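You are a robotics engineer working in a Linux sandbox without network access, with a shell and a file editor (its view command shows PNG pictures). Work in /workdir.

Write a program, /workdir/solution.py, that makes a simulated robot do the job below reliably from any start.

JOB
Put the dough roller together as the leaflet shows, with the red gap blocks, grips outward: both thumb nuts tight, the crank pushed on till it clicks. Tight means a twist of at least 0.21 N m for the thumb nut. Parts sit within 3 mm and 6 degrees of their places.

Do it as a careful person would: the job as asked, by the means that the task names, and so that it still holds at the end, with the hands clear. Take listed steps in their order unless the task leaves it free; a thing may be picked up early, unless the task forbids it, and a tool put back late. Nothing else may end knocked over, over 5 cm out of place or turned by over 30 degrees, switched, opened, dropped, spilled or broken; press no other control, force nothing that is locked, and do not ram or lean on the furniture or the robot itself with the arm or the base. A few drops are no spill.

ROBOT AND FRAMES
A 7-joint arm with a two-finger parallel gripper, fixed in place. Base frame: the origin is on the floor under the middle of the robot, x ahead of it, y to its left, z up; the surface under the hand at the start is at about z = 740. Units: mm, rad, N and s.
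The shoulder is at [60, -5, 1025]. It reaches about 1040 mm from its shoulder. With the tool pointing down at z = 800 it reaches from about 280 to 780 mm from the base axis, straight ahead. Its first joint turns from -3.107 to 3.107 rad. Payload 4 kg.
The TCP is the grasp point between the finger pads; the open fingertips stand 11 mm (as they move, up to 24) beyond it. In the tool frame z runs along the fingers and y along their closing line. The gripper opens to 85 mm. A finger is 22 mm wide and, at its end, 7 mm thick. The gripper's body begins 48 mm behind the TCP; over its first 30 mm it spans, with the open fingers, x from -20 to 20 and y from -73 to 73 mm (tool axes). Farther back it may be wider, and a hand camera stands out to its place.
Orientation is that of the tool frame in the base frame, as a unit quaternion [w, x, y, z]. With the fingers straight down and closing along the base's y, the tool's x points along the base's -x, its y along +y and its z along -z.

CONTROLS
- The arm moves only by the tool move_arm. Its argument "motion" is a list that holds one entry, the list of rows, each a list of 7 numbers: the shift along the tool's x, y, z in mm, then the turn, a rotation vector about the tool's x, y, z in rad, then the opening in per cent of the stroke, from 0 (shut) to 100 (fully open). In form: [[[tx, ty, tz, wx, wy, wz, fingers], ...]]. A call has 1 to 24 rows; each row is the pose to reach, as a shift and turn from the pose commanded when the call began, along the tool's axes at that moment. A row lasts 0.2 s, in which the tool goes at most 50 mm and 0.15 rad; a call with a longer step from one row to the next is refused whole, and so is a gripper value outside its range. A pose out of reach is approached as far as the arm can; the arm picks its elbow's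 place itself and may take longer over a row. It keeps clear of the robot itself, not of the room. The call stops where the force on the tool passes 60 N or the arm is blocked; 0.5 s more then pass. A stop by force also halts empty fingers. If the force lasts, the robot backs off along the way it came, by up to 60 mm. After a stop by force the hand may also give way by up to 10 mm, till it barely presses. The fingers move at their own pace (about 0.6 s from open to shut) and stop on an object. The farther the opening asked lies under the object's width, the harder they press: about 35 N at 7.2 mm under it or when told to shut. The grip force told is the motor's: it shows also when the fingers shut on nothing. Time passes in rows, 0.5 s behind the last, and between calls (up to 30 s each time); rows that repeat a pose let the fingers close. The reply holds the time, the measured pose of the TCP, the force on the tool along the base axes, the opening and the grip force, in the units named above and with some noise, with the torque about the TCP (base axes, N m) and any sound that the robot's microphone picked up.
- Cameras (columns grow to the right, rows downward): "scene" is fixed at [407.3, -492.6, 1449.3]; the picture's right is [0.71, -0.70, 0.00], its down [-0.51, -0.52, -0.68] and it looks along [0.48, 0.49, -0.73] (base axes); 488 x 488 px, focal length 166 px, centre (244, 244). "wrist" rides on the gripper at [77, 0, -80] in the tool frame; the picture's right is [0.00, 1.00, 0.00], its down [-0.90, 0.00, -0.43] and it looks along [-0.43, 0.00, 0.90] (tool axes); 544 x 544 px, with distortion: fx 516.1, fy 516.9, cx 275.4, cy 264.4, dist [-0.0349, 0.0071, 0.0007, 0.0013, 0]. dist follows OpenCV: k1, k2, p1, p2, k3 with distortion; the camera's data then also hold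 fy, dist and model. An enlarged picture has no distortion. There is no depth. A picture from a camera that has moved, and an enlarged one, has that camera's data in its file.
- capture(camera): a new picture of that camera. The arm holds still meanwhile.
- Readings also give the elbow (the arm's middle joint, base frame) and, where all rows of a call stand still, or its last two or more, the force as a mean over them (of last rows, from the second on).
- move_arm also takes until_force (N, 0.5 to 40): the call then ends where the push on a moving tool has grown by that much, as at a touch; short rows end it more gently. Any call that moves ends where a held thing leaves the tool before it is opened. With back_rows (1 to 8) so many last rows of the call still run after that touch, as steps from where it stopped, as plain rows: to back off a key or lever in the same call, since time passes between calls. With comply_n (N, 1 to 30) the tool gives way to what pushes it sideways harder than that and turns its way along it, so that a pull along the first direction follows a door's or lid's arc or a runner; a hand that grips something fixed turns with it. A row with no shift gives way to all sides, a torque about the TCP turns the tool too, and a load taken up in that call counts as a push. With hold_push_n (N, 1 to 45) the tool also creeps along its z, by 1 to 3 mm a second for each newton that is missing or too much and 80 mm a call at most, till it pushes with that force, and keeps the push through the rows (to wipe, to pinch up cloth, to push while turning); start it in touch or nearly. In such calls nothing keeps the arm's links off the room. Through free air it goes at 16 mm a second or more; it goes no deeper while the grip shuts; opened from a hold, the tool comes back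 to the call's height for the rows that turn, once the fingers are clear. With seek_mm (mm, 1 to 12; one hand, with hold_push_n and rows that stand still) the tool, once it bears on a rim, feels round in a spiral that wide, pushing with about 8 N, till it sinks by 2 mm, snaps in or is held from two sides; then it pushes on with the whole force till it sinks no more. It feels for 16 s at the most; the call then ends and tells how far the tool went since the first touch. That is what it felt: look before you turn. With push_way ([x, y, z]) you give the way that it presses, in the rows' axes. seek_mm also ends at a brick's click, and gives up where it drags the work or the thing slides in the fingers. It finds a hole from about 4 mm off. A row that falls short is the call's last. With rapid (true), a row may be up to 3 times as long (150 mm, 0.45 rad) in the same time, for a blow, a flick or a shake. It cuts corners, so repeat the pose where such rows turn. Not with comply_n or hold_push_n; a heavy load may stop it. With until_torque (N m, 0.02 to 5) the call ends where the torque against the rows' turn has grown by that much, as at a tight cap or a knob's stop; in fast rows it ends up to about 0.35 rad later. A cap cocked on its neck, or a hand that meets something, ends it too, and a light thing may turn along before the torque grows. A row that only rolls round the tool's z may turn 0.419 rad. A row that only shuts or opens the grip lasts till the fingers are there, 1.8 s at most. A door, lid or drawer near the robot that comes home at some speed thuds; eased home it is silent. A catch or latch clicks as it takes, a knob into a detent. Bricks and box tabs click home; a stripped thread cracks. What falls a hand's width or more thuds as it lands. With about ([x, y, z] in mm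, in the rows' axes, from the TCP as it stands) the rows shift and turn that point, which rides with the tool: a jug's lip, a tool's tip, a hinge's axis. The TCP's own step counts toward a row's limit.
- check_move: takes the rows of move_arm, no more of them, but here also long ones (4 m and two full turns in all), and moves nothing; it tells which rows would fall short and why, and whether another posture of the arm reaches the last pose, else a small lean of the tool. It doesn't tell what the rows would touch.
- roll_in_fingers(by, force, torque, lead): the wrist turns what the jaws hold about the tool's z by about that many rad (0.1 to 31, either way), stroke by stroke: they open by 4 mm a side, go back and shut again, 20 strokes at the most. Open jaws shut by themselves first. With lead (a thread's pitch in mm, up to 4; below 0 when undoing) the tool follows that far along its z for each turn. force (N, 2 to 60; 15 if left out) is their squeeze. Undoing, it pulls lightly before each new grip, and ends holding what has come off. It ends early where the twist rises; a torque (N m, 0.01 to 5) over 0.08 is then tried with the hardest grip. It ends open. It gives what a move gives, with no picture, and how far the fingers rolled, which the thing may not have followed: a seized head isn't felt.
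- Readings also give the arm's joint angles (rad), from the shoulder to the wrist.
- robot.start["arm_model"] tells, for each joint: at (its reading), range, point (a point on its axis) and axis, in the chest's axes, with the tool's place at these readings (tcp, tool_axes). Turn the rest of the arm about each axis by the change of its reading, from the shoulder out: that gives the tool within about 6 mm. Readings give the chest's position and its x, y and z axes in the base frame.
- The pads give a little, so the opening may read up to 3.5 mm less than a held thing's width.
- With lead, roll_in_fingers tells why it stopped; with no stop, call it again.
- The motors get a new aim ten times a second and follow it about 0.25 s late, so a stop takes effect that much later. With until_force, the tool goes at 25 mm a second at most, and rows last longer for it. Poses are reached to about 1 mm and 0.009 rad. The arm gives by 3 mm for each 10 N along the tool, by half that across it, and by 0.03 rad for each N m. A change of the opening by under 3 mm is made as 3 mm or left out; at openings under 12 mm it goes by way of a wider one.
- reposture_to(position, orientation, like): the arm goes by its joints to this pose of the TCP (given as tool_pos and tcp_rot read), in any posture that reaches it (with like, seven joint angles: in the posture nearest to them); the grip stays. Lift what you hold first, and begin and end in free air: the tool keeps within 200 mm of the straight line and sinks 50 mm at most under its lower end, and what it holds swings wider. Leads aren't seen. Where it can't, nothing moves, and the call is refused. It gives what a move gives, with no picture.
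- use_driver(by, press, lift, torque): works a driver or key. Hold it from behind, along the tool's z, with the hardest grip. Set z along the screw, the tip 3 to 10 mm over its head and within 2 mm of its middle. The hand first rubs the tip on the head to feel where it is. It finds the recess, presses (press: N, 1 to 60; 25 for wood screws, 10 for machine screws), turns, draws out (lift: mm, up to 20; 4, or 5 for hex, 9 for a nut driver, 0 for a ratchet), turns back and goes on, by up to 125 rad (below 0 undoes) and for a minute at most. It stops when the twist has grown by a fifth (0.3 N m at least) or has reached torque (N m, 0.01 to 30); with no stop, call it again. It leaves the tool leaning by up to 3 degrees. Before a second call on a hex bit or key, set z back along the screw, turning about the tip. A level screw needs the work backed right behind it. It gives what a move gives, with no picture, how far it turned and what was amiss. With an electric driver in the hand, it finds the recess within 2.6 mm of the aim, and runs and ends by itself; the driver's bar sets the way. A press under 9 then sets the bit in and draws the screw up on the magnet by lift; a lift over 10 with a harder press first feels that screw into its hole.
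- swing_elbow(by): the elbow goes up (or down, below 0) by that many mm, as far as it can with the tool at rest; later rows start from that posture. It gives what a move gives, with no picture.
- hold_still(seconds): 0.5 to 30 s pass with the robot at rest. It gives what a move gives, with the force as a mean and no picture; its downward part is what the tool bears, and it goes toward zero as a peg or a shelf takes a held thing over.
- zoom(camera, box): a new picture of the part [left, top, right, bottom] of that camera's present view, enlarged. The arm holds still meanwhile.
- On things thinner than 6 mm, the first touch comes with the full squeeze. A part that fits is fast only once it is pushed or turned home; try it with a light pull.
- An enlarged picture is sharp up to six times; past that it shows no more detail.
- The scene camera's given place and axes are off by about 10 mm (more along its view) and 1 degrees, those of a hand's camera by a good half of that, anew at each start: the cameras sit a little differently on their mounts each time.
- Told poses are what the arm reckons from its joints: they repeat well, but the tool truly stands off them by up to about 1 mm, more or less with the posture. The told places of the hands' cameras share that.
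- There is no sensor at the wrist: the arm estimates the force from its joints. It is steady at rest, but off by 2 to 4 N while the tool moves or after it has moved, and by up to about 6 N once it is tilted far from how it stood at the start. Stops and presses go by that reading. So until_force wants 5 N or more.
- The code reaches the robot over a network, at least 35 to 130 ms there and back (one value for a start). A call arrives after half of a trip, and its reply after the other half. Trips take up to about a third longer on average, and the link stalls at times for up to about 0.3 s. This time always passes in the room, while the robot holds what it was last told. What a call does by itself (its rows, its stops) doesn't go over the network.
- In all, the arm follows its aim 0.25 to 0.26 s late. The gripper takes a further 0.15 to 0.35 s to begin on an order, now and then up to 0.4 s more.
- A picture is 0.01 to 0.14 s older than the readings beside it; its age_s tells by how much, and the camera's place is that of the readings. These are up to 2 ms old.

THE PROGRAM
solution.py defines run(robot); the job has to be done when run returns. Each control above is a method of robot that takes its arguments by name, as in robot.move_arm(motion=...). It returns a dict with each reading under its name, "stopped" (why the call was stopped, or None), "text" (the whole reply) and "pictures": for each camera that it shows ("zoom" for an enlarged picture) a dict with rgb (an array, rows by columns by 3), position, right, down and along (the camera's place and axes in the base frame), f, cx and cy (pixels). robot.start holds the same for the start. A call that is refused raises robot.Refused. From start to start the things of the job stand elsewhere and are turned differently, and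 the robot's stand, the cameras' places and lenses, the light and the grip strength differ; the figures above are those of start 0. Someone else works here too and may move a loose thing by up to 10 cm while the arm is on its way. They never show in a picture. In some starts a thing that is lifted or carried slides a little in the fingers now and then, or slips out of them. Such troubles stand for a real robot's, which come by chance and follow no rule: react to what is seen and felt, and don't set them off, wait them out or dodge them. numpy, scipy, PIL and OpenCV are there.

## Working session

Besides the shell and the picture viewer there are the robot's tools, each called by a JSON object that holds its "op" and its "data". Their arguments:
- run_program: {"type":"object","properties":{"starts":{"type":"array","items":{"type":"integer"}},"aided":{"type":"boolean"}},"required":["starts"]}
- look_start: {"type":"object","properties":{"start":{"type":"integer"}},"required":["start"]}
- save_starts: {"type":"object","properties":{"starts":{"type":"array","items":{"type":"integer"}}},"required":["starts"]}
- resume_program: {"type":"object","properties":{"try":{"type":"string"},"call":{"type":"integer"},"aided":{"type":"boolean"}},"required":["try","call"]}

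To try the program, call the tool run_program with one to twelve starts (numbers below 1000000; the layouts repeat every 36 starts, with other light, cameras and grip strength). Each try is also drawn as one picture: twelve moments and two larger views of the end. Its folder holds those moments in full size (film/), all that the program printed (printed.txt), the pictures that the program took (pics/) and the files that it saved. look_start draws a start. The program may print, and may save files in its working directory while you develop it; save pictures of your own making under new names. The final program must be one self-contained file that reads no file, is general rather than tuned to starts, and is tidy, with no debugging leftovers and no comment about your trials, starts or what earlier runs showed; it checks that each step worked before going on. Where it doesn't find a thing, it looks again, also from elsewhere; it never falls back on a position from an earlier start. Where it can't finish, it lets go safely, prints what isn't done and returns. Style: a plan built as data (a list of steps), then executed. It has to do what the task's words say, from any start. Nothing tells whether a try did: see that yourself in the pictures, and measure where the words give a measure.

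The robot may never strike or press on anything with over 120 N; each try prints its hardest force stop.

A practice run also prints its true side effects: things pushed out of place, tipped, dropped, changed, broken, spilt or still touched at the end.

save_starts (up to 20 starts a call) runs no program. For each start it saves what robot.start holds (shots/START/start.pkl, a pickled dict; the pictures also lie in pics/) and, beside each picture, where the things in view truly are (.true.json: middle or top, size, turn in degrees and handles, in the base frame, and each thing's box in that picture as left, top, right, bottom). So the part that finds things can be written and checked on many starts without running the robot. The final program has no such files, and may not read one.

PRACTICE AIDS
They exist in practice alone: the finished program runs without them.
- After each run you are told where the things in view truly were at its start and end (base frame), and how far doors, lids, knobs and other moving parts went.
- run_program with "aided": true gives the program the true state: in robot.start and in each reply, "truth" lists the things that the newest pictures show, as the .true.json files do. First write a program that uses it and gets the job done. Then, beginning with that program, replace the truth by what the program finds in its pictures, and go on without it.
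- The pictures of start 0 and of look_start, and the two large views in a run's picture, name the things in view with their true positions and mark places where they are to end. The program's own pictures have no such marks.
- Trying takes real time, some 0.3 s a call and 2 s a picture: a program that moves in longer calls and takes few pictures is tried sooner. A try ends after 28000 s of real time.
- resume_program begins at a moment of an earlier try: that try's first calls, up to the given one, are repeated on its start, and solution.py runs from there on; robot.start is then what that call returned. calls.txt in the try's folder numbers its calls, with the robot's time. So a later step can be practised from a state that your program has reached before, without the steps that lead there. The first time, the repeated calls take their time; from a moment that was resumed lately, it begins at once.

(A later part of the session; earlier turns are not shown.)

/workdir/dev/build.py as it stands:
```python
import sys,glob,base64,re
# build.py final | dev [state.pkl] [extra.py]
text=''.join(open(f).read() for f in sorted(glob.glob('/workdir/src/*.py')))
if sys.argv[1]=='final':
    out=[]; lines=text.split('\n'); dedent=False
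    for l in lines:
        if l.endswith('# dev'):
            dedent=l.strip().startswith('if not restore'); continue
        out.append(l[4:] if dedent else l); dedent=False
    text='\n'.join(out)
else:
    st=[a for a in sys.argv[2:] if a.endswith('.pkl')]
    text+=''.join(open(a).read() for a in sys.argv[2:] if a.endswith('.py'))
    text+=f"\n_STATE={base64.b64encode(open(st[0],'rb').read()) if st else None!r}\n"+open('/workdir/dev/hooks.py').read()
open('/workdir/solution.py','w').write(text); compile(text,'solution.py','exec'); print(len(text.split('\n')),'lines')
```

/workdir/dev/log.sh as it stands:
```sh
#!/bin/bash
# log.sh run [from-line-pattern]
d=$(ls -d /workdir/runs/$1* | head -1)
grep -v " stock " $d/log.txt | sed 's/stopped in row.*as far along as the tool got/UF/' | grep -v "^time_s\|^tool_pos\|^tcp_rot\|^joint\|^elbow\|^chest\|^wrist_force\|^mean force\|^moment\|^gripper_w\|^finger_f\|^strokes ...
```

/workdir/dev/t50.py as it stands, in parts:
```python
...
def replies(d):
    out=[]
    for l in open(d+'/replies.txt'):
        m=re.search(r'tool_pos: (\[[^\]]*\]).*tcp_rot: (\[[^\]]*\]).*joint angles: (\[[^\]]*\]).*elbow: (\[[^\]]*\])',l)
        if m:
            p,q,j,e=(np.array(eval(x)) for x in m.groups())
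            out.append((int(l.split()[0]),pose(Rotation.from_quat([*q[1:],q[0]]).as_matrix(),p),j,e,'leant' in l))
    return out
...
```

```bash
cd /workdir; W=170 dev/log.sh 036_start215 | grep -v "before grasp\| frame \|lifted\|fingers rolled" | head -70
```

```text
   0     0s c1 STEP thumb nut tight on its stud, crank side 
  11   710s c2 inspect thumb nut 0.56 <768.8 179.3 743.1 yaw106 tilt17>
  14   710s c2 plan thumb nut site 24 width 29.50 cost 17.00 6.33 4.45 lean 13.15 30.00 roll -7.84 82.48 early 2 open 47.50 47.50 tries 0 14 chain 2
  21   720s c2 gripped 29.20 35.20 [0.5 1.3 1.2] [-0.2 0.2 -0.4 | -0.2 -0.2 -0.1]
  30   730s c3 in hand 0.78 [-0.5 0.1 -0.4 | 0.1 1.1 0.0] or 0.81 SLID [-1.5 0.1 -0.1 | 0.1 -0.9 0.0]
  31   732s c3 fed in -1.61 [-2.6 0.2 -1.4] UF
  43   744s c4 inspect thumb nut 0.84 <534.0 137.4 750.9 yaw-41 tilt2>
  46   744s c4 plan thumb nut site 1 width 29.50 cost 0.00 4.04 3.74 lean 1.91 0.11 roll 42.32 28.73 early 0 open 47.50 47.50 tries 0 4 chain 1
  53   756s c4 gripped 29.60 35.10 [3.9 -1.6 -0.2] [0.5 0.1 -0.5 | -0.2 0.2 -0.0]
  62   765s c5 in hand 0.86 [0.3 -0.2 0.4 | -0.1 0.3 0.0] or 0.86
  64   768s c5 fed in 7.51 [1.6 -1.1 -0.8] UF
  65   832s c5 rolled 4.91 0.57 time_s: 832.5
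  66   892s c5 rolled 3.31 0.41 time_s: 891.8
  67   945s c5 rolled 1.52 0.26 time_s: 945.1
stopped: the twist at the wrist rose to the torque asked for
  79   957s c6 at seat? thumb nut 0.64 1.03 1.00
  79   957s c6 STEP thumb nut tight on its stud, other side 
  90   969s c7 inspect thumb nut 0.82 <442.4 295.2 756.3 yaw174 tilt179>
  98   977s c8 inspect thumb nut 0.77 <442.2 295.2 756.4 yaw-74 tilt180>
 126   998s c11 plan thumb nut site 22 width 29.50 cost 17.00 14.23 6.93 lean 49.84 40.00 roll -102.20 -55.10 early 2 open 47.50 47.50 tries 0 17 chain 3
 137  1019s c12 gripped 29.60 34.50 [0.2 1.6 -0.4] [0.3 0.0 0.6 | 0.1 0.2 0.3]
 148  1032s c12 in hand 0.77 [-1.2 -0.6 -0.6 | 0.1 0.2 0.1] or 0.77 SLID [-2.8 -0.7 0.9 | 0.1 1.0 0.1]
 149  1035s c12 fed in -1.13 [1.8 0.5 -0.2] UF
 164  1050s c13 inspect thumb nut 0.87 <356.8 261.2 756.5 yaw50 tilt90>
 173  1058s c14 inspect thumb nut 0.88 <356.8 261.2 756.3 yaw52 tilt90>
 176  1058s c15 plan thumb nut site 13 width 29.50 cost 11.00 10.80 7.51 lean 49.95 40.00 roll -118.73 -1.58 early 2 open 47.50 47.50 tries 0 8 chain 2
 186  1074s c15 gripped 29.60 34.70 [0.7 1.6 0.0] [0.2 0.2 -0.0 | -0.1 0.2 0.1]
 187  1075s c16 TROUBLE the thumb nut can't be brought to its place <336.3 277.9 789.3 yaw-42 tilt130>
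 199  1090s c17 inspect thumb nut 0.83 <357.4 260.7 756.3 yaw46 tilt90>
 204  1090s c19 plan thumb nut site 24 width 29.50 cost 11.00 10.85 7.51 lean 50.13 40.00 roll -118.63 -54.39 early 2 open 47.50 47.50 tries 1 9 chain 2
 213  1105s c19 gripped 29.60 34.80 [-1.0 -2.5 0.7] [0.0 -0.5 0.7 | 0.2 -0.0 0.1]
 222  1115s c19 in hand 0.80 [-1.2 -0.1 -0.7 | -0.1 0.4 0.0] or 0.81
 223  1118s c19 fed in -1.27 [1.5 0.9 -1.0] UF
 234  1130s c20 inspect thumb nut 0.88 <341.3 401.3 741.0 yaw-116 tilt0>
 237  1130s c21 plan thumb nut site 1 width 29.50 cost 0.00 3.97 3.60 lean 0.44 0.11 roll -30.57 12.52 early 0 open 47.50 47.50 tries 0 4 chain 1
 245  1143s c21 gripped 29.60 35.20 [0.7 -0.3 -1.7] [0.2 -0.6 -0.1 | -0.1 0.1 0.0]
 250  1149s c21 TROUBLE the held thing left the tool <516.8 147.7 800.8 yaw15 tilt180>
 260  1159s c24 inspect thumb nut 0.27 <517.0 147.8 750.0 yaw-165 tilt0>
 298  1199s c29 find again thumb nut 0.80 <494.7 179.9 750.1 yaw133 tilt2>
 307  1214s c30 inspect thumb nut 0.85 <495.5 180.1 751.2 yaw15 tilt0>
 310  1214s c31 plan thumb nut site 1 width 29.50 cost 0.00 3.76 3.60 lean 0.43 0.11 roll 51.81 12.52 early 0 open 47.50 47.50 tries 0 4 chain 1
 320  1229s c31 gripped 29.20 35.00 [2.2 1.2 -1.7] [0.4 0.1 0.1 | -0.1 0.0 -0.2]
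 327  1236s c31 in hand 0.87 [0.1 -0.1 0.2 | -0.0 -0.2 -0.0] or 0.87
 329  1239s c32 fed in 8.70 [2.1 0.8 -1.0] UF
 330  1301s c32 rolled 5.40 1.04 time_s: 1301.4
 331  1361s c32 rolled 3.00 0.34 time_s: 1360.7
 332  1414s c32 rolled 1.61 0.83 time_s: 1413.7
stopped: the twist at the wrist rose to the torque asked for
 343  1425s c32 at seat? thumb nut 0.76 0.67 0.51
 343  1425s c32 STEP feed table into its sockets 
 353  1437s c35 inspect feed table 0.72 <474.6 -396.6 753.9 yaw-53 tilt77>
 356  1437s c36 plan feed table site 1 width 4.60 cost 1.05 13.02 3.54 lean 57.01 20.10 roll -64.17 23.80 early 0 open 22.60 22.60 tries 0 21 chain 1
 364  1452s c36 gripped 4.80 33.10 [-2.0 0.8 -0.8] [0.5 -0.0 -0.0 | 0.2 0.3 -0.2]
 379  1468s c36 in hand 0.65 [-0.3 0.2 -0.0 | 0.6 0.1 0.1] or 0.76 SLID [-2.7 0.2 7.0 | 0.4 -0.1 0.2]
 379  1468s c37 new hold 3.34
 386  1475s c37 in hand 0.88 [-0.1 0.1 0.3 | 0.0 0.1 0.3] or 0.88
 388  1478s c37 fed in -0.40 [-1.0 -1.7 3.3] None
 391  1482s c37 caught? [4.0 4.2 0.9]
 392  1484s c37 TROUBLE the feed table has missed its guides <524.3 -131.1 872.9 yaw3 tilt160>
 406  1499s c38 in hand 0.47 [-0.4 -0.2 -0.4 | -0.6 0.2 -0.0] or 0.66 SLID [-3.9 -0.1 3.4 | -0.6 -0.0 -0.2]
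 406  1499s c38 new hold 8.23
 411  1502s c39 in hand 0.73 [0.2 -0.0 0.4 | -0.2 -0.1 0.0] or 0.73
 412  1505s c39 fed in -0.26 [0.6 2.0 0.2] UF
 425  1519s c42 inspect feed table 0.70 <358.1 366.4 743.2 yaw-139 tilt68>
 433  1528s c45 inspect feed table 0.69 <357.9 366.9 743.9 yaw-140 tilt68>
 436  1528s c45 plan feed table site 1 width 4.60 cost 0.25 8.81 3.39 lean 48.10 20.10 roll -61.44 23.33 early 0 open 22.60 22.60 tries 0 6 chain 1
 444  1542s c45 gripped 4.80 33.20 [2.2 0.0 -1.5] [0.2 0.3 -0.5 | -0.1 -0.1 -0.0]
 452  1552s c46 in hand 0.83 [0.1 -0.1 0.2 | -0.1 -0.1 -0.0] or 0.83
 454  1555s c46 fed in 0.60 [0.2 0.2 0.2] UF
 457  1560s c46 caught? [0.8 1.1 0.3]
```

```bash
cd /workdir
python dev/build.py dev && cat > dev/sum.sh <<'EOF'
#!/bin/bash
# sum.sh RUNPREFIX : troubles of a batch
for r in /workdir/runs/$1_*; do echo "== ${r##*/} leant: $(grep -c 'leant on\|was blocked' $r/replies.txt) $(cat $r/printed.txt | head -c 200)"; grep -h "TROUBLE\|CRASH\|REFUSED\|thud\|crack\|new hold" $r/log.txt | cut -c1-130; done
EOF
chmod +x dev/sum.sh
```

```text
2215 lines
```

{"op": "run_program", "data": {"starts": [216,217,218,219,220,221,222,223,224,225,226,227]}}

```text
start 216: the program ran to its end; ended at 977 s after 530 calls; force stops 0; side effects: none; picture: runs/037_start216/film.png
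truly, at the start (base frame, mm): dough roller frame middle [535.0, -82.0, 813.0], turned 77.0 degrees; steel roller middle [664.0, -340.0, 768.0], turned 0.0 degrees; wooden roller middle [589.0, -350.0, 768.0], turned 0.0 degrees; feed table middle [437.0, -354.0, 770.0], turned -38.0 degrees; red gap block middle [454.0, 133.0, 764.0], turned 53.0 degrees; red gap block middle [555.0, 111.0, 750.0], turned 170.0 degrees; top bridge middle [452.0, 262.0, 765.0], turned -83.0 degrees; thumb nut middle [687.0, 147.0, 757.0], turned -149.0 degrees; thumb nut middle [628.0, 68.0, 747.0], turned 101.0 degrees; roller crank middle [554.0, 247.0, 761.0], turned -178.0 degrees; dough roller leaflet middle [305.0, -63.0, 873.0], turned 92.0 degrees
truly, at the end (base frame, mm): dough roller frame middle [535.0, -82.0, 813.0], turned 77.0 degrees; steel roller middle [520.0, -69.0, 800.0], turned -13.0 degrees; wooden roller middle [519.0, -78.0, 840.0], turned 167.0 degrees; feed table middle [570.0, -90.0, 793.0], turned 77.0 degrees; red gap block middle [500.0, -159.0, 820.0], turned -103.0 degrees; red gap block middle [536.0, 2.0, 820.0], turned 77.0 degrees; top bridge middle [518.0, -77.0, 861.0], turned -102.0 degrees; thumb nut middle [482.0, -147.0, 877.0], turned -162.0 degrees; thumb nut middle [554.0, -9.0, 877.0], turned 34.0 degrees; roller crank middle [543.0, 38.0, 781.0], turned 168.0 degrees; crank board middle [570.0, 244.0, 745.0], turned 92.0 degrees; dough roller leaflet middle [305.0, -63.0, 873.0], turned 92.0 degrees; blue gap block middle [612.0, 334.0, 763.0], turned 92.0 degrees

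start 217: the program ran to its end; ended at 1844 s after 1027 calls; force stops 0; side effects: none; picture: runs/037_start217/film.png
truly, at the start (base frame, mm): dough roller frame middle [649.0, -40.0, 813.0], turned 86.0 degrees; steel roller middle [664.0, -295.0, 768.0], turned 3.0 degrees; wooden roller middle [590.0, -309.0, 768.0], turned 4.0 degrees; feed table middle [545.0, -407.0, 768.0], turned -53.0 degrees; red gap block middle [548.0, 403.0, 764.0], turned -164.0 degrees; red gap block middle [651.0, 357.0, 764.0], turned 154.0 degrees; top bridge middle [427.0, 382.0, 760.0], turned -74.0 degrees; thumb nut middle [657.0, 197.0, 757.0], turned -162.0 degrees; thumb nut middle [706.0, 123.0, 747.0], turned -68.0 degrees; roller crank middle [552.0, 306.0, 761.0], turned -177.0 degrees; dough roller leaflet middle [302.0, -9.0, 873.0], turned 92.0 degrees; roller board middle [570.0, -300.0, 755.0], turned 93.0 degrees
truly, at the end (base frame, mm): dough roller frame middle [649.0, -40.0, 813.0], turned 86.0 degrees; steel roller middle [632.0, -29.0, 800.0], turned -4.0 degrees; wooden roller middle [632.0, -39.0, 840.0], turned 176.0 degrees; feed table middle [684.0, -42.0, 793.0], turned 86.0 degrees; red gap block middle [626.0, -121.0, 820.0], turned -94.0 degrees; top bridge middle [631.0, -38.0, 861.0], turned 86.0 degrees; thumb nut middle [607.0, -112.0, 877.0], turned -144.0 degrees; thumb nut middle [656.0, 35.0, 877.0], turned -36.0 degrees; roller crank middle [639.0, 80.0, 781.0], turned -179.0 degrees; crank board middle [568.0, 303.0, 745.0], turned 93.0 degrees; blue gap block middle [611.0, 336.0, 763.0], turned -87.0 degrees; blue gap block middle [609.0, 394.0, 763.0], turned 93.0 degrees; dough roller leaflet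 middle [302.0, -9.0, 873.0], turned 92.0 degrees

start 218: the program ran to its end; ended at 951 s after 477 calls; force stops 0; side effects: none; picture: runs/037_start218/film.png
truly, at the start (base frame, mm): dough roller frame middle [538.0, -65.0, 813.0], turned -64.0 degrees; steel roller middle [664.0, -387.0, 768.0], turned 0.0 degrees; wooden roller middle [589.0, -398.0, 768.0], turned 0.0 degrees; feed table middle [470.0, -425.0, 789.0], turned -170.0 degrees; red gap block middle [489.0, 243.0, 764.0], turned -111.0 degrees; red gap block middle [573.0, 256.0, 764.0], turned 79.0 degrees; top bridge middle [404.0, 223.0, 755.0], turned 88.0 degrees; thumb nut middle [651.0, 87.0, 757.0], turned -91.0 degrees; thumb nut middle [708.0, 42.0, 747.0], turned 173.0 degrees; roller crank middle [555.0, 183.0, 761.0], turned 180.0 degrees; blue gap block middle [615.0, 269.0, 763.0], turned 90.0 degrees; blue gap block middle [615.0, 211.0, 763.0], turned -90.0 degrees; crank board middle [570.0, 180.0, 745.0], turned 90.0 degrees
truly, at the end (base frame, mm): dough roller frame middle [538.0, -65.0, 813.0], turned -64.0 degrees; steel roller middle [558.0, -66.0, 800.0], turned -154.0 degrees; wooden roller middle [554.0, -58.0, 840.0], turned 26.0 degrees; feed table middle [506.0, -81.0, 793.0], turned -64.0 degrees; red gap block middle [590.0, -131.0, 820.0], turned -64.0 degrees; top bridge middle [554.0, -58.0, 861.0], turned -64.0 degrees; thumb nut middle [569.0, -133.0, 877.0], turned -25.0 degrees; thumb nut middle [539.0, 19.0, 877.0], turned -109.0 degrees; roller crank middle [607.0, -164.0, 781.0], turned 27.0 degrees; roller board middle [570.0, -388.0, 755.0], turned 90.0 degrees; dough roller leaflet middle [298.0, -119.0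, 873.0], turned 90.0 degrees

start 219: the program ran to its end; ended at 1534 s after 867 calls; force stops 0; side effects: none; picture: runs/037_start219/film.png
truly, at the start (base frame, mm): dough roller frame middle [617.0, 70.0, 813.0], turned 177.0 degrees; steel roller middle [710.0, -230.0, 768.0], turned -2.0 degrees; wooden roller middle [635.0, -238.0, 768.0], turned -2.0 degrees; feed table middle [485.0, -284.0, 789.0], turned 76.0 degrees; red gap block middle [597.0, 244.0, 764.0], turned 146.0 degrees; red gap block middle [666.0, 237.0, 764.0], turned 128.0 degrees; top bridge middle [500.0, 380.0, 760.0], turned -80.0 degrees; thumb nut middle [716.0, 181.0, 747.0], turned 24.0 degrees; thumb nut middle [796.0, 239.0, 747.0], turned -38.0 degrees; roller crank middle [605.0, 333.0, 761.0], turned 180.0 degrees; roller board middle [616.0, -227.0, 755.0], turned 88.0 degrees; dough roller leaflet middle [352.0, 12.0, 873.0], turned 89.0 degrees
truly, at the end (base frame, mm): dough roller frame middle [617.0, 70.0, 813.0], turned 177.0 degrees; steel roller middle [606.0, 53.0, 800.0], turned 87.0 degrees; wooden roller middle [616.0, 53.0, 840.0], turned 87.0 degrees; feed table middle [619.0, 105.0, 793.0], turned 177.0 degrees; red gap block middle [535.0, 57.0, 820.0], turned 177.0 degrees; top bridge middle [616.0, 52.0, 861.0], turned 177.0 degrees; thumb nut middle [542.0, 76.0, 877.0], turned -90.0 degrees; thumb nut middle [690.0, 29.0, 877.0], turned 177.0 degrees; roller crank middle [497.0, 58.0, 781.0], turned 86.0 degrees; dough roller leaflet middle [352.0, 12.0, 873.0], turned 89.0 degrees; crank board middle [620.0, 330.0, 745.0], turned 90.0 degrees; blue gap block middle [665.0, 361.0, 763.0], turned -90.0 degrees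; blue gap block middle [665.0, 419.0, 763.0], turned 90.0 degrees; roller board middle [616.0, -227.0, 755.0], turned 88.0 degrees

start 220: the program ran to its end; ended at 964 s after 501 calls; force stops 0; side effects: none; picture: runs/037_start220/film.png
truly, at the start (base frame, mm): dough roller frame middle [528.0, 7.0, 813.0], turned -122.0 degrees; steel roller middle [664.0, -240.0, 768.0], turned 0.0 degrees; wooden roller middle [589.0, -250.0, 768.0], turned 0.0 degrees; feed table middle [476.0, -309.0, 789.0], turned -15.0 degrees; red gap block middle [542.0, 244.0, 764.0], turned 63.0 degrees; red gap block middle [660.0, 400.0, 764.0], turned -69.0 degrees; top bridge middle [472.0, 330.0, 765.0], turned 90.0 degrees; thumb nut middle [734.0, 184.0, 747.0], turned -34.0 degrees; thumb nut middle [680.0, 294.0, 757.0], turned -44.0 degrees; roller crank middle [555.0, 333.0, 761.0], turned 180.0 degrees; crank board middle [570.0, 330.0, 745.0], turned 90.0 degrees; dough roller leaflet middle [305.0, 40.0, 873.0], turned 90.0 degrees; blue gap block middle [615.0, 361.0, 763.0], turned -90.0 degrees; blue gap block middle [615.0, 419.0, 763.0], turned 90.0 degrees
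truly, at the end (base frame, mm): dough roller frame middle [528.0, 7.0, 813.0], turned -122.0 degrees; wooden roller middle [543.0, -3.0, 840.0], turned 148.0 degrees; feed table middle [498.0, 26.0, 793.0], turned 58.0 degrees; red gap block middle [499.0, -72.0, 820.0], turned -122.0 degrees; top bridge middle [542.0, -2.0, 861.0], turned 58.0 degrees; thumb nut middle [486.0, -55.0, 877.0], turned -72.0 degrees; roller crank middle [479.0, -104.0, 781.0], turned 147.0 degrees; roller board middle [570.0, -240.0, 755.0], turned 90.0 degrees; dough roller leaflet middle [305.0, 40.0, 873.0], turned 90.0 degrees

start 221: the program ran to its end; ended at 1031 s after 560 calls; force stops 0; side effects: none; picture: runs/037_start221/film.png
truly, at the start (base frame, mm): dough roller frame middle [613.0, -135.0, 813.0], turned 76.0 degrees; steel roller middle [714.0, -390.0, 768.0], turned 0.0 degrees; wooden roller middle [639.0, -400.0, 768.0], turned 0.0 degrees; feed table middle [506.0, -345.0, 789.0], turned -106.0 degrees; red gap block middle [617.0, 51.0, 750.0], turned 44.0 degrees; top bridge middle [472.0, 228.0, 760.0], turned -145.0 degrees; thumb nut middle [736.0, 192.0, 757.0], turned -97.0 degrees; thumb nut middle [701.0, 28.0, 747.0], turned 122.0 degrees; roller crank middle [605.0, 183.0, 761.0], turned 180.0 degrees; dough roller leaflet middle [355.0, -110.0, 873.0], turned 90.0 degrees
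truly, at the end (base frame, mm): dough roller frame middle [613.0, -135.0, 813.0], turned 76.0 degrees; wooden roller middle [595.0, -131.0, 840.0], turned -14.0 degrees; feed table middle [647.0, -143.0, 793.0], turned -104.0 degrees; red gap block middle [576.0, -210.0, 820.0], turned -103.0 degrees; top bridge middle [595.0, -132.0, 861.0], turned 77.0 degrees; thumb nut middle [559.0, -199.0, 877.0], turned 163.0 degrees; thumb nut middle [633.0, -63.0, 877.0], turned 163.0 degrees; roller crank middle [623.0, -15.0, 781.0], turned -15.0 degrees; crank board middle [620.0, 180.0, 745.0], turned 90.0 degrees; blue gap block middle [665.0, 211.0, 763.0], turned -90.0 degrees; blue gap block middle [665.0, 269.0, 763.0], turned 90.0 degrees; dough roller leaflet middle [355.0, -110.0, 873.0], turned 90.0 degrees

start 222: the program ran to its end; ended at 1040 s after 555 calls; force stops 0; side effects: none; picture: runs/037_start222/film.png
truly, at the start (base frame, mm): dough roller frame middle [612.0, -80.0, 813.0], turned -93.0 degrees; steel roller middle [713.0, -352.0, 768.0], turned 2.0 degrees; wooden roller middle [639.0, -364.0, 768.0], turned 2.0 degrees; feed table middle [560.0, -301.0, 789.0], turned -107.0 degrees; red gap block middle [661.0, 154.0, 764.0], turned -93.0 degrees; red gap block middle [549.0, 95.0, 750.0], turned 22.0 degrees; top bridge middle [523.0, 250.0, 765.0], turned 87.0 degrees; roller crank middle [605.0, 250.0, 761.0], turned 177.0 degrees; dough roller leaflet middle [355.0, -68.0, 873.0], turned 92.0 degrees; roller board middle [620.0, -355.0, 755.0], turned 92.0 degrees
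truly, at the end (base frame, mm): dough roller frame middle [612.0, -80.0, 813.0], turned -93.0 degrees; steel roller middle [629.0, -90.0, 800.0], turned 177.0 degrees; wooden roller middle [629.0, -80.0, 840.0], turned -3.0 degrees; feed table middle [577.0, -78.0, 793.0], turned -93.0 degrees; red gap block middle [625.0, -163.0, 820.0], turned -93.0 degrees; top bridge middle [630.0, -81.0, 861.0], turned -93.0 degrees; thumb nut middle [654.0, -7.0, 877.0], turned 58.0 degrees; thumb nut middle [605.0, -155.0, 877.0], turned 103.0 degrees; roller crank middle [624.0, -200.0, 781.0], turned -3.0 degrees; roller board middle [619.0, -355.0, 755.0], turned 92.0 degrees; dough roller leaflet middle [355.0, -68.0, 873.0], turned 92.0 degrees

start 223: the program ran to its end; ended at 1012 s after 547 calls; force stops 0; side effects: none; picture: runs/037_start223/film.png
truly, at the start (base frame, mm): dough roller frame middle [602.0, -52.0, 813.0], turned 178.0 degrees; steel roller middle [711.0, -340.0, 768.0], turned -4.0 degrees; wooden roller middle [635.0, -345.0, 768.0], turned -4.0 degrees; feed table middle [485.0, -368.0, 775.0], turned 178.0 degrees; red gap block middle [602.0, 85.0, 750.0], turned -22.0 degrees; red gap block middle [722.0, 311.0, 764.0], turned 7.0 degrees; top bridge middle [513.0, 236.0, 765.0], turned 89.0 degrees; thumb nut middle [786.0, 169.0, 747.0], turned 138.0 degrees; thumb nut middle [708.0, 78.0, 747.0], turned -119.0 degrees; roller crank middle [596.0, 239.0, 761.0], turned 179.0 degrees; dough roller leaflet middle [355.0, -60.0, 873.0], turned 90.0 degrees
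truly, at the end (base frame, mm): dough roller frame middle [602.0, -52.0, 813.0], turned 178.0 degrees; steel roller middle [592.0, -69.0, 800.0], turned 88.0 degrees; wooden roller middle [602.0, -70.0, 840.0], turned 88.0 degrees; feed table middle [603.0, -16.0, 793.0], turned 178.0 degrees; red gap block middle [520.0, -66.0, 820.0], turned 178.0 degrees; top bridge middle [601.0, -69.0, 861.0], turned -2.0 degrees; thumb nut middle [676.0, -92.0, 877.0], turned 59.0 degrees; thumb nut middle [527.0, -47.0, 877.0], turned -157.0 degrees; roller crank middle [483.0, -65.0, 781.0], turned 87.0 degrees; dough roller leaflet middle [355.0, -60.0, 873.0], turned 90.0 degrees; roller board middle [616.0, -333.0, 755.0], turned 86.0 degrees; crank board middle [611.0, 235.0, 745.0], turned 89.0 degrees

start 224: the program ran to its end; ended at 1517 s after 967 calls; force stops 0; side effects: none; picture: runs/037_start224/film.png
truly, at the start (base frame, mm): dough roller frame middle [627.0, -52.0, 813.0], turned 21.0 degrees; steel roller middle [714.0, -340.0, 768.0], turned 0.0 degrees; wooden roller middle [639.0, -350.0, 768.0], turned 0.0 degrees; feed table middle [491.0, -410.0, 784.0], turned 51.0 degrees; red gap block middle [633.0, 159.0, 764.0], turned 135.0 degrees; top bridge middle [506.0, 175.0, 760.0], turned 88.0 degrees; roller crank middle [605.0, 233.0, 761.0], turned 180.0 degrees; dough roller leaflet middle [355.0, -60.0, 873.0], turned 90.0 degrees; roller board middle [620.0, -340.0, 755.0], turned 90.0 degrees
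truly, at the end (base frame, mm): dough roller frame middle [628.0, -52.0, 813.0], turned 21.0 degrees; steel roller middle [630.0, -32.0, 800.0], turned 111.0 degrees; wooden roller middle [621.0, -36.0, 840.0], turned 111.0 degrees; feed table middle [640.0, -85.0, 793.0], turned 21.0 degrees; red gap block middle [544.0, -65.0, 820.0], turned -159.0 degrees; top bridge middle [622.0, -35.0, 861.0], turned 21.0 degrees; thumb nut middle [698.0, -28.0, 877.0], turned 153.0 degrees; thumb nut middle [544.0, -44.0, 877.0], turned 172.0 degrees; roller crank middle [732.0, 8.0, 781.0], turned 111.0 degrees; crank board middle [620.0, 230.0, 745.0], turned 90.0 degrees; dough roller leaflet middle [355.0, -60.0, 873.0], turned 90.0 degrees

start 225: the program ran to its end; ended at 1022 s after 565 calls; force stops 0; side effects: none; picture: runs/037_start225/film.png
truly, at the start (base frame, mm): dough roller frame middle [661.0, 84.0, 813.0], turned -90.0 degrees; steel roller middle [538.0, 409.0, 768.0], turned 178.0 degrees; wooden roller middle [613.0, 416.0, 768.0], turned 178.0 degrees; feed table middle [754.0, 297.0, 762.0], turned -97.0 degrees; red gap block middle [514.0, -239.0, 764.0], turned -169.0 degrees; red gap block middle [647.0, -82.0, 764.0], turned -111.0 degrees; top bridge middle [732.0, -165.0, 765.0], turned -90.0 degrees; thumb nut middle [558.0, -115.0, 757.0], turned -104.0 degrees; thumb nut middle [475.0, -121.0, 747.0], turned 149.0 degrees; roller crank middle [650.0, -169.0, 761.0], turned 0.0 degrees; blue gap block middle [589.0, -197.0, 763.0], turned 90.0 degrees; crank board middle [634.0, -165.0, 745.0], turned -90.0 degrees; blue gap block middle [590.0, -255.0, 763.0], turned -90.0 degrees
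truly, at the end (base frame, mm): dough roller frame middle [661.0, 84.0, 813.0], turned -90.0 degrees; steel roller middle [678.0, 75.0, 800.0], turned 180.0 degrees; wooden roller middle [679.0, 84.0, 840.0], turned 180.0 degrees; feed table middle [625.0, 84.0, 793.0], turned -90.0 degrees; red gap block middle [678.0, 167.0, 820.0], turned 90.0 degrees; red gap block middle [678.0, 2.0, 820.0], turned -90.0 degrees; top bridge middle [679.0, 85.0, 861.0], turned 90.0 degrees; thumb nut middle [658.0, 9.0, 877.0], turned -82.0 degrees; thumb nut middle [698.0, 159.0, 877.0], turned 137.0 degrees; roller crank middle [677.0, -34.0, 781.0], turned 178.0 degrees; blue gap block middle [589.0, -197.0, 763.0], turned 90.0 degrees; crank board middle [634.0, -165.0, 745.0], turned -90.0 degrees; blue gap block middle [590.0, -255.0, 763.0], turned -90.0 degrees; dough roller leaflet middle [899.0, 129.0, 873.0], turned -91.0 degrees

start 226: the program ran to its end; ended at 1154 s after 638 calls; force stops 0; side effects: none; picture: runs/037_start226/film.png
truly, at the start (base frame, mm): dough roller frame middle [608.0, 31.0, 813.0], turned -173.0 degrees; steel roller middle [713.0, -273.0, 768.0], turned -4.0 degrees; wooden roller middle [637.0, -278.0, 768.0], turned -4.0 degrees; feed table middle [556.0, -220.0, 789.0], turned 81.0 degrees; red gap block middle [658.0, 257.0, 764.0], turned -90.0 degrees; red gap block middle [600.0, 251.0, 764.0], turned -25.0 degrees; top bridge middle [507.0, 335.0, 765.0], turned 90.0 degrees; thumb nut middle [762.0, 192.0, 747.0], turned 175.0 degrees; thumb nut middle [710.0, 183.0, 747.0], turned 39.0 degrees; roller crank middle [598.0, 350.0, 761.0], turned 180.0 degrees; crank board middle [613.0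, 347.0, 745.0], turned 90.0 degrees; blue gap block middle [658.0, 378.0, 763.0], turned -90.0 degrees; blue gap block middle [658.0, 435.0, 763.0], turned 90.0 degrees; dough roller leaflet middle [347.0, 5.0, 873.0], turned 90.0 degrees
truly, at the end (base frame, mm): dough roller frame middle [608.0, 31.0, 813.0], turned -173.0 degrees; steel roller middle [600.0, 12.0, 800.0], turned 97.0 degrees; wooden roller middle [610.0, 14.0, 840.0], turned 97.0 degrees; feed table middle [603.0, 67.0, 793.0], turned -173.0 degrees; red gap block middle [529.0, 3.0, 820.0], turned -173.0 degrees; top bridge middle [611.0, 14.0, 861.0], turned 7.0 degrees; thumb nut middle [533.0, 24.0, 877.0], turned -54.0 degrees; roller crank middle [492.0, -2.0, 781.0], turned -82.0 degrees; dough roller leaflet middle [347.0, 5.0, 873.0], turned 90.0 degrees; crank board middle [613.0, 347.0, 745.0], turned 90.0 degrees; roller board middle [617.0, -266.0, 755.0], turned 86.0 degrees

start 227: the program ran to its end; ended at 949 s after 490 calls; force stops 0; side effects: none; picture: runs/037_start227/film.png
truly, at the start (base frame, mm): dough roller frame middle [610.0, -66.0, 813.0], turned 166.0 degrees; steel roller middle [661.0, -340.0, 768.0], turned -1.0 degrees; wooden roller middle [586.0, -349.0, 768.0], turned -1.0 degrees; feed table middle [468.0, -360.0, 789.0], turned -105.0 degrees; red gap block middle [592.0, 111.0, 764.0], turned 161.0 degrees; red gap block middle [511.0, 140.0, 764.0], turned -90.0 degrees; top bridge middle [426.0, 286.0, 760.0], turned 118.0 degrees; thumb nut middle [728.0, 88.0, 747.0], turned -167.0 degrees; thumb nut middle [664.0, 211.0, 757.0], turned 66.0 degrees; roller crank middle [544.0, 228.0, 761.0], turned 180.0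 degrees; crank board middle [559.0, 224.0, 745.0], turned 90.0 degrees; blue gap block middle [605.0, 255.0, 763.0], turned -90.0 degrees; blue gap block middle [605.0, 313.0, 763.0], turned 90.0 degrees; dough roller leaflet middle [305.0, -60.0, 873.0], turned 90.0 degrees
truly, at the end (base frame, mm): dough roller frame middle [610.0, -66.0, 813.0], turned 166.0 degrees; steel roller middle [596.0, -81.0, 800.0], turned 76.0 degrees; wooden roller middle [606.0, -83.0, 840.0], turned 77.0 degrees; feed table middle [618.0, -31.0, 793.0], turned -14.0 degrees; red gap block middle [527.0, -63.0, 820.0], turned 166.0 degrees; top bridge middle [605.0, -82.0, 861.0], turned -14.0 degrees; thumb nut middle [538.0, -46.0, 877.0], turned 79.0 degrees; thumb nut middle [674.0, -120.0, 877.0], turned -42.0 degrees; roller crank middle [490.0, -55.0, 781.0], turned 75.0 degrees; dough roller leaflet middle [305.0, -60.0, 873.0], turned 90.0 degrees; roller board middle [566.0, -338.0, 755.0], turned 89.0 degrees; crank board middle [559.0, 224.0, 745.0], turned 90.0 degrees; blue gap block middle [605.0, 255.0, 763.0], turned -90.0 degrees
```

```bash
cd /workdir && dev/sum.sh 037
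```

```text
== 037_start216 leant: 0 
 217   282s c71 new hold 3.23
== 037_start217 leant: 0 
 427   753s c234 TROUBLE the fingers missed the thumb nut <658.8 197.4 833.2 yaw1 tilt179>
 506   855s c261 TROUBLE the held thing left the tool <655.8 184.3 811.8 yaw19 tilt180>
 860  1607s c1009 TROUBLE the held thing left the tool <531.2 -421.1 844.1 yaw-109 tilt178>
== 037_start218 leant: 0 
 265   356s c69 new hold 3.22
== 037_start219 leant: 0 
 448   914s c97 TROUBLE the feed table didn't come along <473.8 -338.0 859.0 yaw-14 tilt170>
 531  1012s c124 new hold 4.23
 539  1019s c125 TROUBLE the held thing left the tool <675.0 110.8 864.3 yaw87 tilt150>
 633  1130s c138 TROUBLE the held thing left the tool <491.1 -140.9 857.1 yaw-27 tilt176>
== 037_start220 leant: 0 
== 037_start221 leant: 0 
 413   688s c86 TROUBLE the thumb nut didn't come along <735.5 190.3 798.1 yaw56 tilt180>
== 037_start222 leant: 0 
== 037_start223 leant: 0 
== 037_start224 leant: 0 
  86   131s c53 SOUND ['heard: thud']
  86   131s c53 TROUBLE the held thing left the tool <636.1 -90.8 924.8 yaw32 tilt171>
 207   267s c74 TROUBLE the held thing left the tool <651.6 115.3 820.5 yaw96 tilt175>
 258   340s c100 TROUBLE the arm fell short <606.7 -124.3 914.1 yaw42 tilt153>
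 361   460s c116 TROUBLE the held thing left the tool <450.5 249.0 823.5 yaw59 tilt172>
 527   666s c146 new hold 9.35
 576   722s c150 TROUBLE the held thing left the tool <639.4 -349.9 813.3 yaw-90 tilt180>
 720   876s c162 TROUBLE the held thing left the tool <438.7 329.7 790.9 yaw41 tilt179>
 848  1377s c174 new hold 52.76
== 037_start225 leant: 0 
 302   376s c74 TROUBLE the fingers missed the thumb nut <556.2 -115.0 834.6 yaw33 tilt180>
== 037_start226 leant: 0 
 431   891s c90 TROUBLE the feed table has missed its guides <657.8 73.6 868.6 yaw98 tilt170>
 505   980s c106 TROUBLE the arm fell short <403.2 139.5 1007.9 yaw3 tilt141>
== 037_start227 leant: 0 
```

```bash
cd /workdir && W=180 dev/log.sh 037_start225 | awk '$1>=280 && $1<=345' ; echo; W=180 dev/log.sh 037_start217 | awk '$1>=60' | grep -v "before grasp\| frame \|lifted\|fingers rolled\|^stopped" | cut -c1-150 | head -90
```

```text
 282   355s c72 frame 0.71 [-0.1 0.3 -0.2 | 0.0 0.0 -0.0]
 282   355s c72 at seat? bridge 0.77 0.00 0.61
 282   355s c72 STEP thumb nut tight on its stud, crank side 
 289   361s c73 inspect thumb nut 0.79 <557.3 -115.2 750.8 yaw173 tilt0>
 292   361s c74 plan thumb nut site 1 width 29.50 cost 0.00 4.05 3.44 lean 0.39 0.07 roll 46.20 9.31 early 0 open 47.50 47.50 tries 0 4 chain 1
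 295   364s c74 before grasp 0.83 [-0.1 0.2 -0.0 | -0.1 -0.0 -0.0]
 299   372s c74 gripped 0.00 26.60 [0.6 -1.2 1.0] [0.7 0.1 0.6 | 0.0 -0.0 -0.2]
 302   376s c74 TROUBLE the fingers missed the thumb nut <556.2 -115.0 834.6 yaw33 tilt180>
 313   385s c77 inspect thumb nut 0.04 <557.1 -114.8 750.8 yaw-147 tilt0>

  63   107s c136 inspect steel roller 0.28 <397.5 -146.6 768.6 yaw91 tilt2>
 102   148s c163 find again steel roller 0.26 <201.3 -358.4 767.9 yaw88 tilt0>
 102   148s c167 find askew steel roller 0.26 <201.3 -358.4 767.9 yaw88 tilt0>
 102   148s c178 find again steel roller 0.30 <665.5 -306.1 760.5 yaw-87 tilt2>
 102   148s c183 find askew steel roller 0.30 <665.5 -306.1 760.5 yaw-87 tilt2>
 126   195s c194 find again steel roller 0.33 <665.9 -305.8 762.6 yaw93 tilt2>
 126   195s c207 find askew steel roller 0.33 <665.9 -305.8 762.6 yaw93 tilt2>
 137   231s c207 inspect steel roller 0.66 <664.8 -304.9 768.1 yaw94 tilt0>
 140   231s c209 plan steel roller site 1 width 36 cost 0.50 3.80 4.70 lean 0.05 10.02 roll -59.71 -89.60 early 0 open 54 54 tries 0 16 chain 1
 148   243s c209 gripped 35.70 29.90 [-1.7 0.4 1.6] [-0.0 0.0 0.3 | 0.0 -0.1 -0.3]
 159   255s c209 in hand 0.88 [-0.3 -0.5 -0.3 | -0.0 -0.1 -0.1] or 0.88
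 161   261s c210 fed in 0.15 [-3.3 -0.2 4.5] None
 171   273s c210 at seat? steel roller 0.66 0.13 0.71
 171   273s c210 STEP red gap block into its slot, grip outward, crank side 
 181   284s c212 inspect red block 0.82 <652.3 358.0 750.9 yaw154 tilt2>
 184   284s c215 plan red block site 1 width 32.00 cost 7.14 5.30 9.92 lean 16.04 14.98 roll 37.92 -8.93 early 10 open 50.00 50.00 tries 0 50 chain 1
 194   302s c215 gripped 32.40 29.80 [-1.4 0.6 0.9] [0.2 -0.2 0.3 | -0.1 -0.2 -0.2]
 203   312s c215 in hand 0.84 [-0.1 0.1 0.2 | 0.2 -1.7 0.3] or 0.89 SLID [-1.1 0.1 2.0 | 0.2 -2.4 0.2]
 205   316s c215 fed in 0.05 [-1.9 -0.2 2.1] None
 219   330s c216 at seat? red block 0.70 0.80 1.82
 219   330s c216 STEP red gap block into its slot, grip outward, other side 
 227   338s c218 inspect red block 0.78 <548.4 403.8 750.8 yaw-165 tilt1>
 230   338s c219 plan red block site 1 width 14 cost 0.00 3.24 4.90 lean 9.73 10.03 roll -27.00 105.69 early 0 open 32 32 tries 0 8 chain 1
 238   352s c219 gripped 14.10 29.70 [-0.7 0.5 0.5] [-0.9 0.1 -0.6 | 0.1 -0.0 0.1]
 248   364s c220 in hand 0.96 [-0.2 -0.0 0.1 | -0.2 0.4 0.0] or 0.97
 250   368s c220 fed in -0.33 [-2.3 0.1 3.5] None
 264   386s c221 at seat? red block 0.73 -0.12 0.94
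 264   386s c221 STEP wooden roller into the slots 
 272   393s c222 inspect wooden roller 0.72 <590.7 -308.9 767.9 yaw94 tilt0>
 275   393s c224 plan wooden roller site 1 width 36 cost 0.50 12.41 3.44 lean 18.71 18.82 roll -63.64 97.12 early 0 open 54 54 tries 0 19 chain 1
 284   408s c224 gripped 35.70 30.40 [-0.3 -0.2 5.8] [-1.0 -0.2 -0.3 | -0.2 0.1 -0.1]
 297   424s c224 in hand 0.86 [0.5 0.5 0.2 | 0.1 0.1 -0.2] or 0.86
 299   428s c224 fed in -0.83 [-0.9 0.5 0.4] None
 309   438s c225 at seat? wooden roller 0.59 0.37 1.18
 309   438s c225 STEP bridge onto the studs 
 318   447s c226 inspect bridge 0.68 <427.4 382.6 760.7 yaw-73 tilt4>
 321   447s c227 plan bridge site 1 width 13.80 cost 0.00 3.04 3.45 lean 3.84 0.04 roll 58.42 -89.53 early 0 open 31.80 31.80 tries 0 12 chain 1
 332   464s c227 gripped 14.10 29.90 [-1.7 0.4 1.2] [-0.3 -0.1 0.1 | 0.1 0.1 -0.0]
 348   482s c228 in hand 0.81 [-0.2 -0.6 -0.0 | -0.1 -0.0 -0.0] or 0.81
 350   486s c228 fed in 9.09 [0.0 0.2 2.4] UF
 351   487s c228 fed in 7.99 [-0.8 0.2 -1.1] UF
 363   500s c229 at seat? bridge 0.69 -0.41 0.46
 363   500s c229 STEP thumb nut tight on its stud, crank side 
 371   509s c230 inspect thumb nut 0.88 <706.8 123.1 741.2 yaw60 tilt1>
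 374   509s c231 plan thumb nut site 1 width 29.50 cost 0.00 3.85 3.18 lean 0.60 0.05 roll -50.35 3.31 early 0 open 47.50 47.50 tries 0 4 chain 1
 381   520s c231 gripped 30.00 30.00 [-0.6 0.0 0.7] [0.3 1.0 0.4 | -0.3 0.4 -0.3]
 388   526s c231 in hand 0.86 [0.1 -0.4 0.2 | -0.1 -0.6 -0.0] or 0.86
 390   529s c231 fed in 7.82 [-2.2 -0.8 0.6] UF
 391   593s c231 rolled 4.82 0.67 time_s: 593.1
 392   653s c231 rolled 2.93 1.08 time_s: 652.9
 393   716s c231 rolled 1.43 1.18 time_s: 715.7
 405   728s c232 at seat? thumb nut 0.68 0.04 0.36
 405   728s c232 STEP thumb nut tight on its stud, other side 
 413   736s c233 inspect thumb nut 0.87 <658.2 197.2 750.8 yaw102 tilt0>
 416   736s c234 plan thumb nut site 1 width 29.50 cost 0.00 4.01 3.10 lean 0.48 0.06 roll -16.49 18.23 early 0 open 47.50 47.50 tries 0 4 chain 1
 424   749s c234 gripped 0.00 24.10 [-1.6 -0.2 1.1] [0.1 0.8 -0.2 | -0.1 0.2 -0.3]
 427   753s c234 TROUBLE the fingers missed the thumb nut <658.8 197.4 833.2 yaw1 tilt179>
 434   759s c237 inspect thumb nut 0.06 <658.2 198.1 750.8 yaw-179 tilt1>
 481   806s c259 find again thumb nut 0.64 <669.6 266.6 749.2 yaw36 tilt1>
 491   838s c260 inspect thumb nut 0.79 <669.3 266.9 750.5 yaw101 tilt1>
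 494   838s c261 plan thumb nut site 1 width 29.50 cost 0.00 4.22 3.10 lean 0.52 0.06 roll -2.55 18.23 early 0 open 47.50 47.50 tries 0 4 chain 1
 502   851s c261 gripped 30.00 29.40 [-1.2 -1.4 0.0] [-0.2 0.7 0.2 | 0.1 -0.2 0.2]
 506   855s c261 TROUBLE the held thing left the tool <655.8 184.3 811.8 yaw19 tilt180>
 517   867s c265 inspect thumb nut 0.11 <655.8 184.3 750.0 yaw-161 tilt0>
 562   914s c284 find again thumb nut 0.65 <665.0 228.0 749.8 yaw-61 tilt2>
 572   943s c286 inspect thumb nut 0.88 <664.0 228.2 750.6 yaw-41 tilt1>
 575   943s c286 plan thumb nut site 1 width 29.50 cost 0.00 4.16 3.10 lean 0.59 0.06 roll -61.88 18.23 early 0 open 47.50 47.50 tries 0 4 chain 1
 583   955s c286 gripped 29.10 29.70 [-1.9 -1.1 2.0] [-0.3 -0.3 0.5 | 0.1 -0.0 -0.2]
 592   964s c287 in hand 0.85 [-0.2 -0.2 0.0 | -0.1 0.2 0.0] or 0.85
 594   967s c287 fed in 17.80 [0.2 -0.8 1.1] UF
 596   968s c287 in hand 0.86 [0.2 -0.0 0.2 | -0.0 -0.7 -0.0] or 0.86
 598   970s c287 fed in 8.30 [-4.6 -1.8 1.8] UF
 599  1034s c287 rolled 5.71 0.97 time_s: 1034.5
 600  1095s c287 rolled 3.80 0.92 time_s: 1094.6
 601  1148s c288 rolled 2.59 0.73 time_s: 1147.7
 613  1161s c288 at seat? thumb nut 0.61 1.57 0.96
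 613  1161s c288 STEP feed table into its sockets 
 630  1180s c320 inspect feed table 0.28 <148.2 247.8 740.5 yaw88 tilt55>
 673  1249s c372 find again feed table 0.34 <277.3 537.4 750.3 yaw-14 tilt58>
 673  1249s c385 find askew feed table 0.34 <277.3 537.4 750.3 yaw-14 tilt58>
 673  1249s c428 find again feed table 0.60 <151.6 243.9 738.9 yaw88 tilt51>
 673  1249s c469 find askew feed table 0.60 <151.6 243.9 738.9 yaw88 tilt51>
 690  1298s c496 inspect feed table 0.28 <151.6 243.9 738.9 yaw88 tilt51>
 732  1362s c547 find again feed table 0.41 <411.8 180.9 752.3 yaw-43 tilt44>
 732  1362s c608 find askew feed table 0.41 <411.8 180.9 752.3 yaw-43 tilt44>
 732  1362s c659 find again feed table 0.56 <162.0 -232.7 741.4 yaw91 tilt43>
 732  1362s c698 find askew feed table 0.56 <162.0 -232.7 741.4 yaw91 tilt43>
 749  1410s c725 inspect feed table 0.28 <162.0 -232.7 741.4 yaw91 tilt43>
 806  1491s c785 find again feed table 0.40 <395.5 167.4 757.5 yaw-55 tilt53>
 806  1491s c871 find askew feed table 0.40 <395.5 167.4 757.5 yaw-55 tilt53>
```

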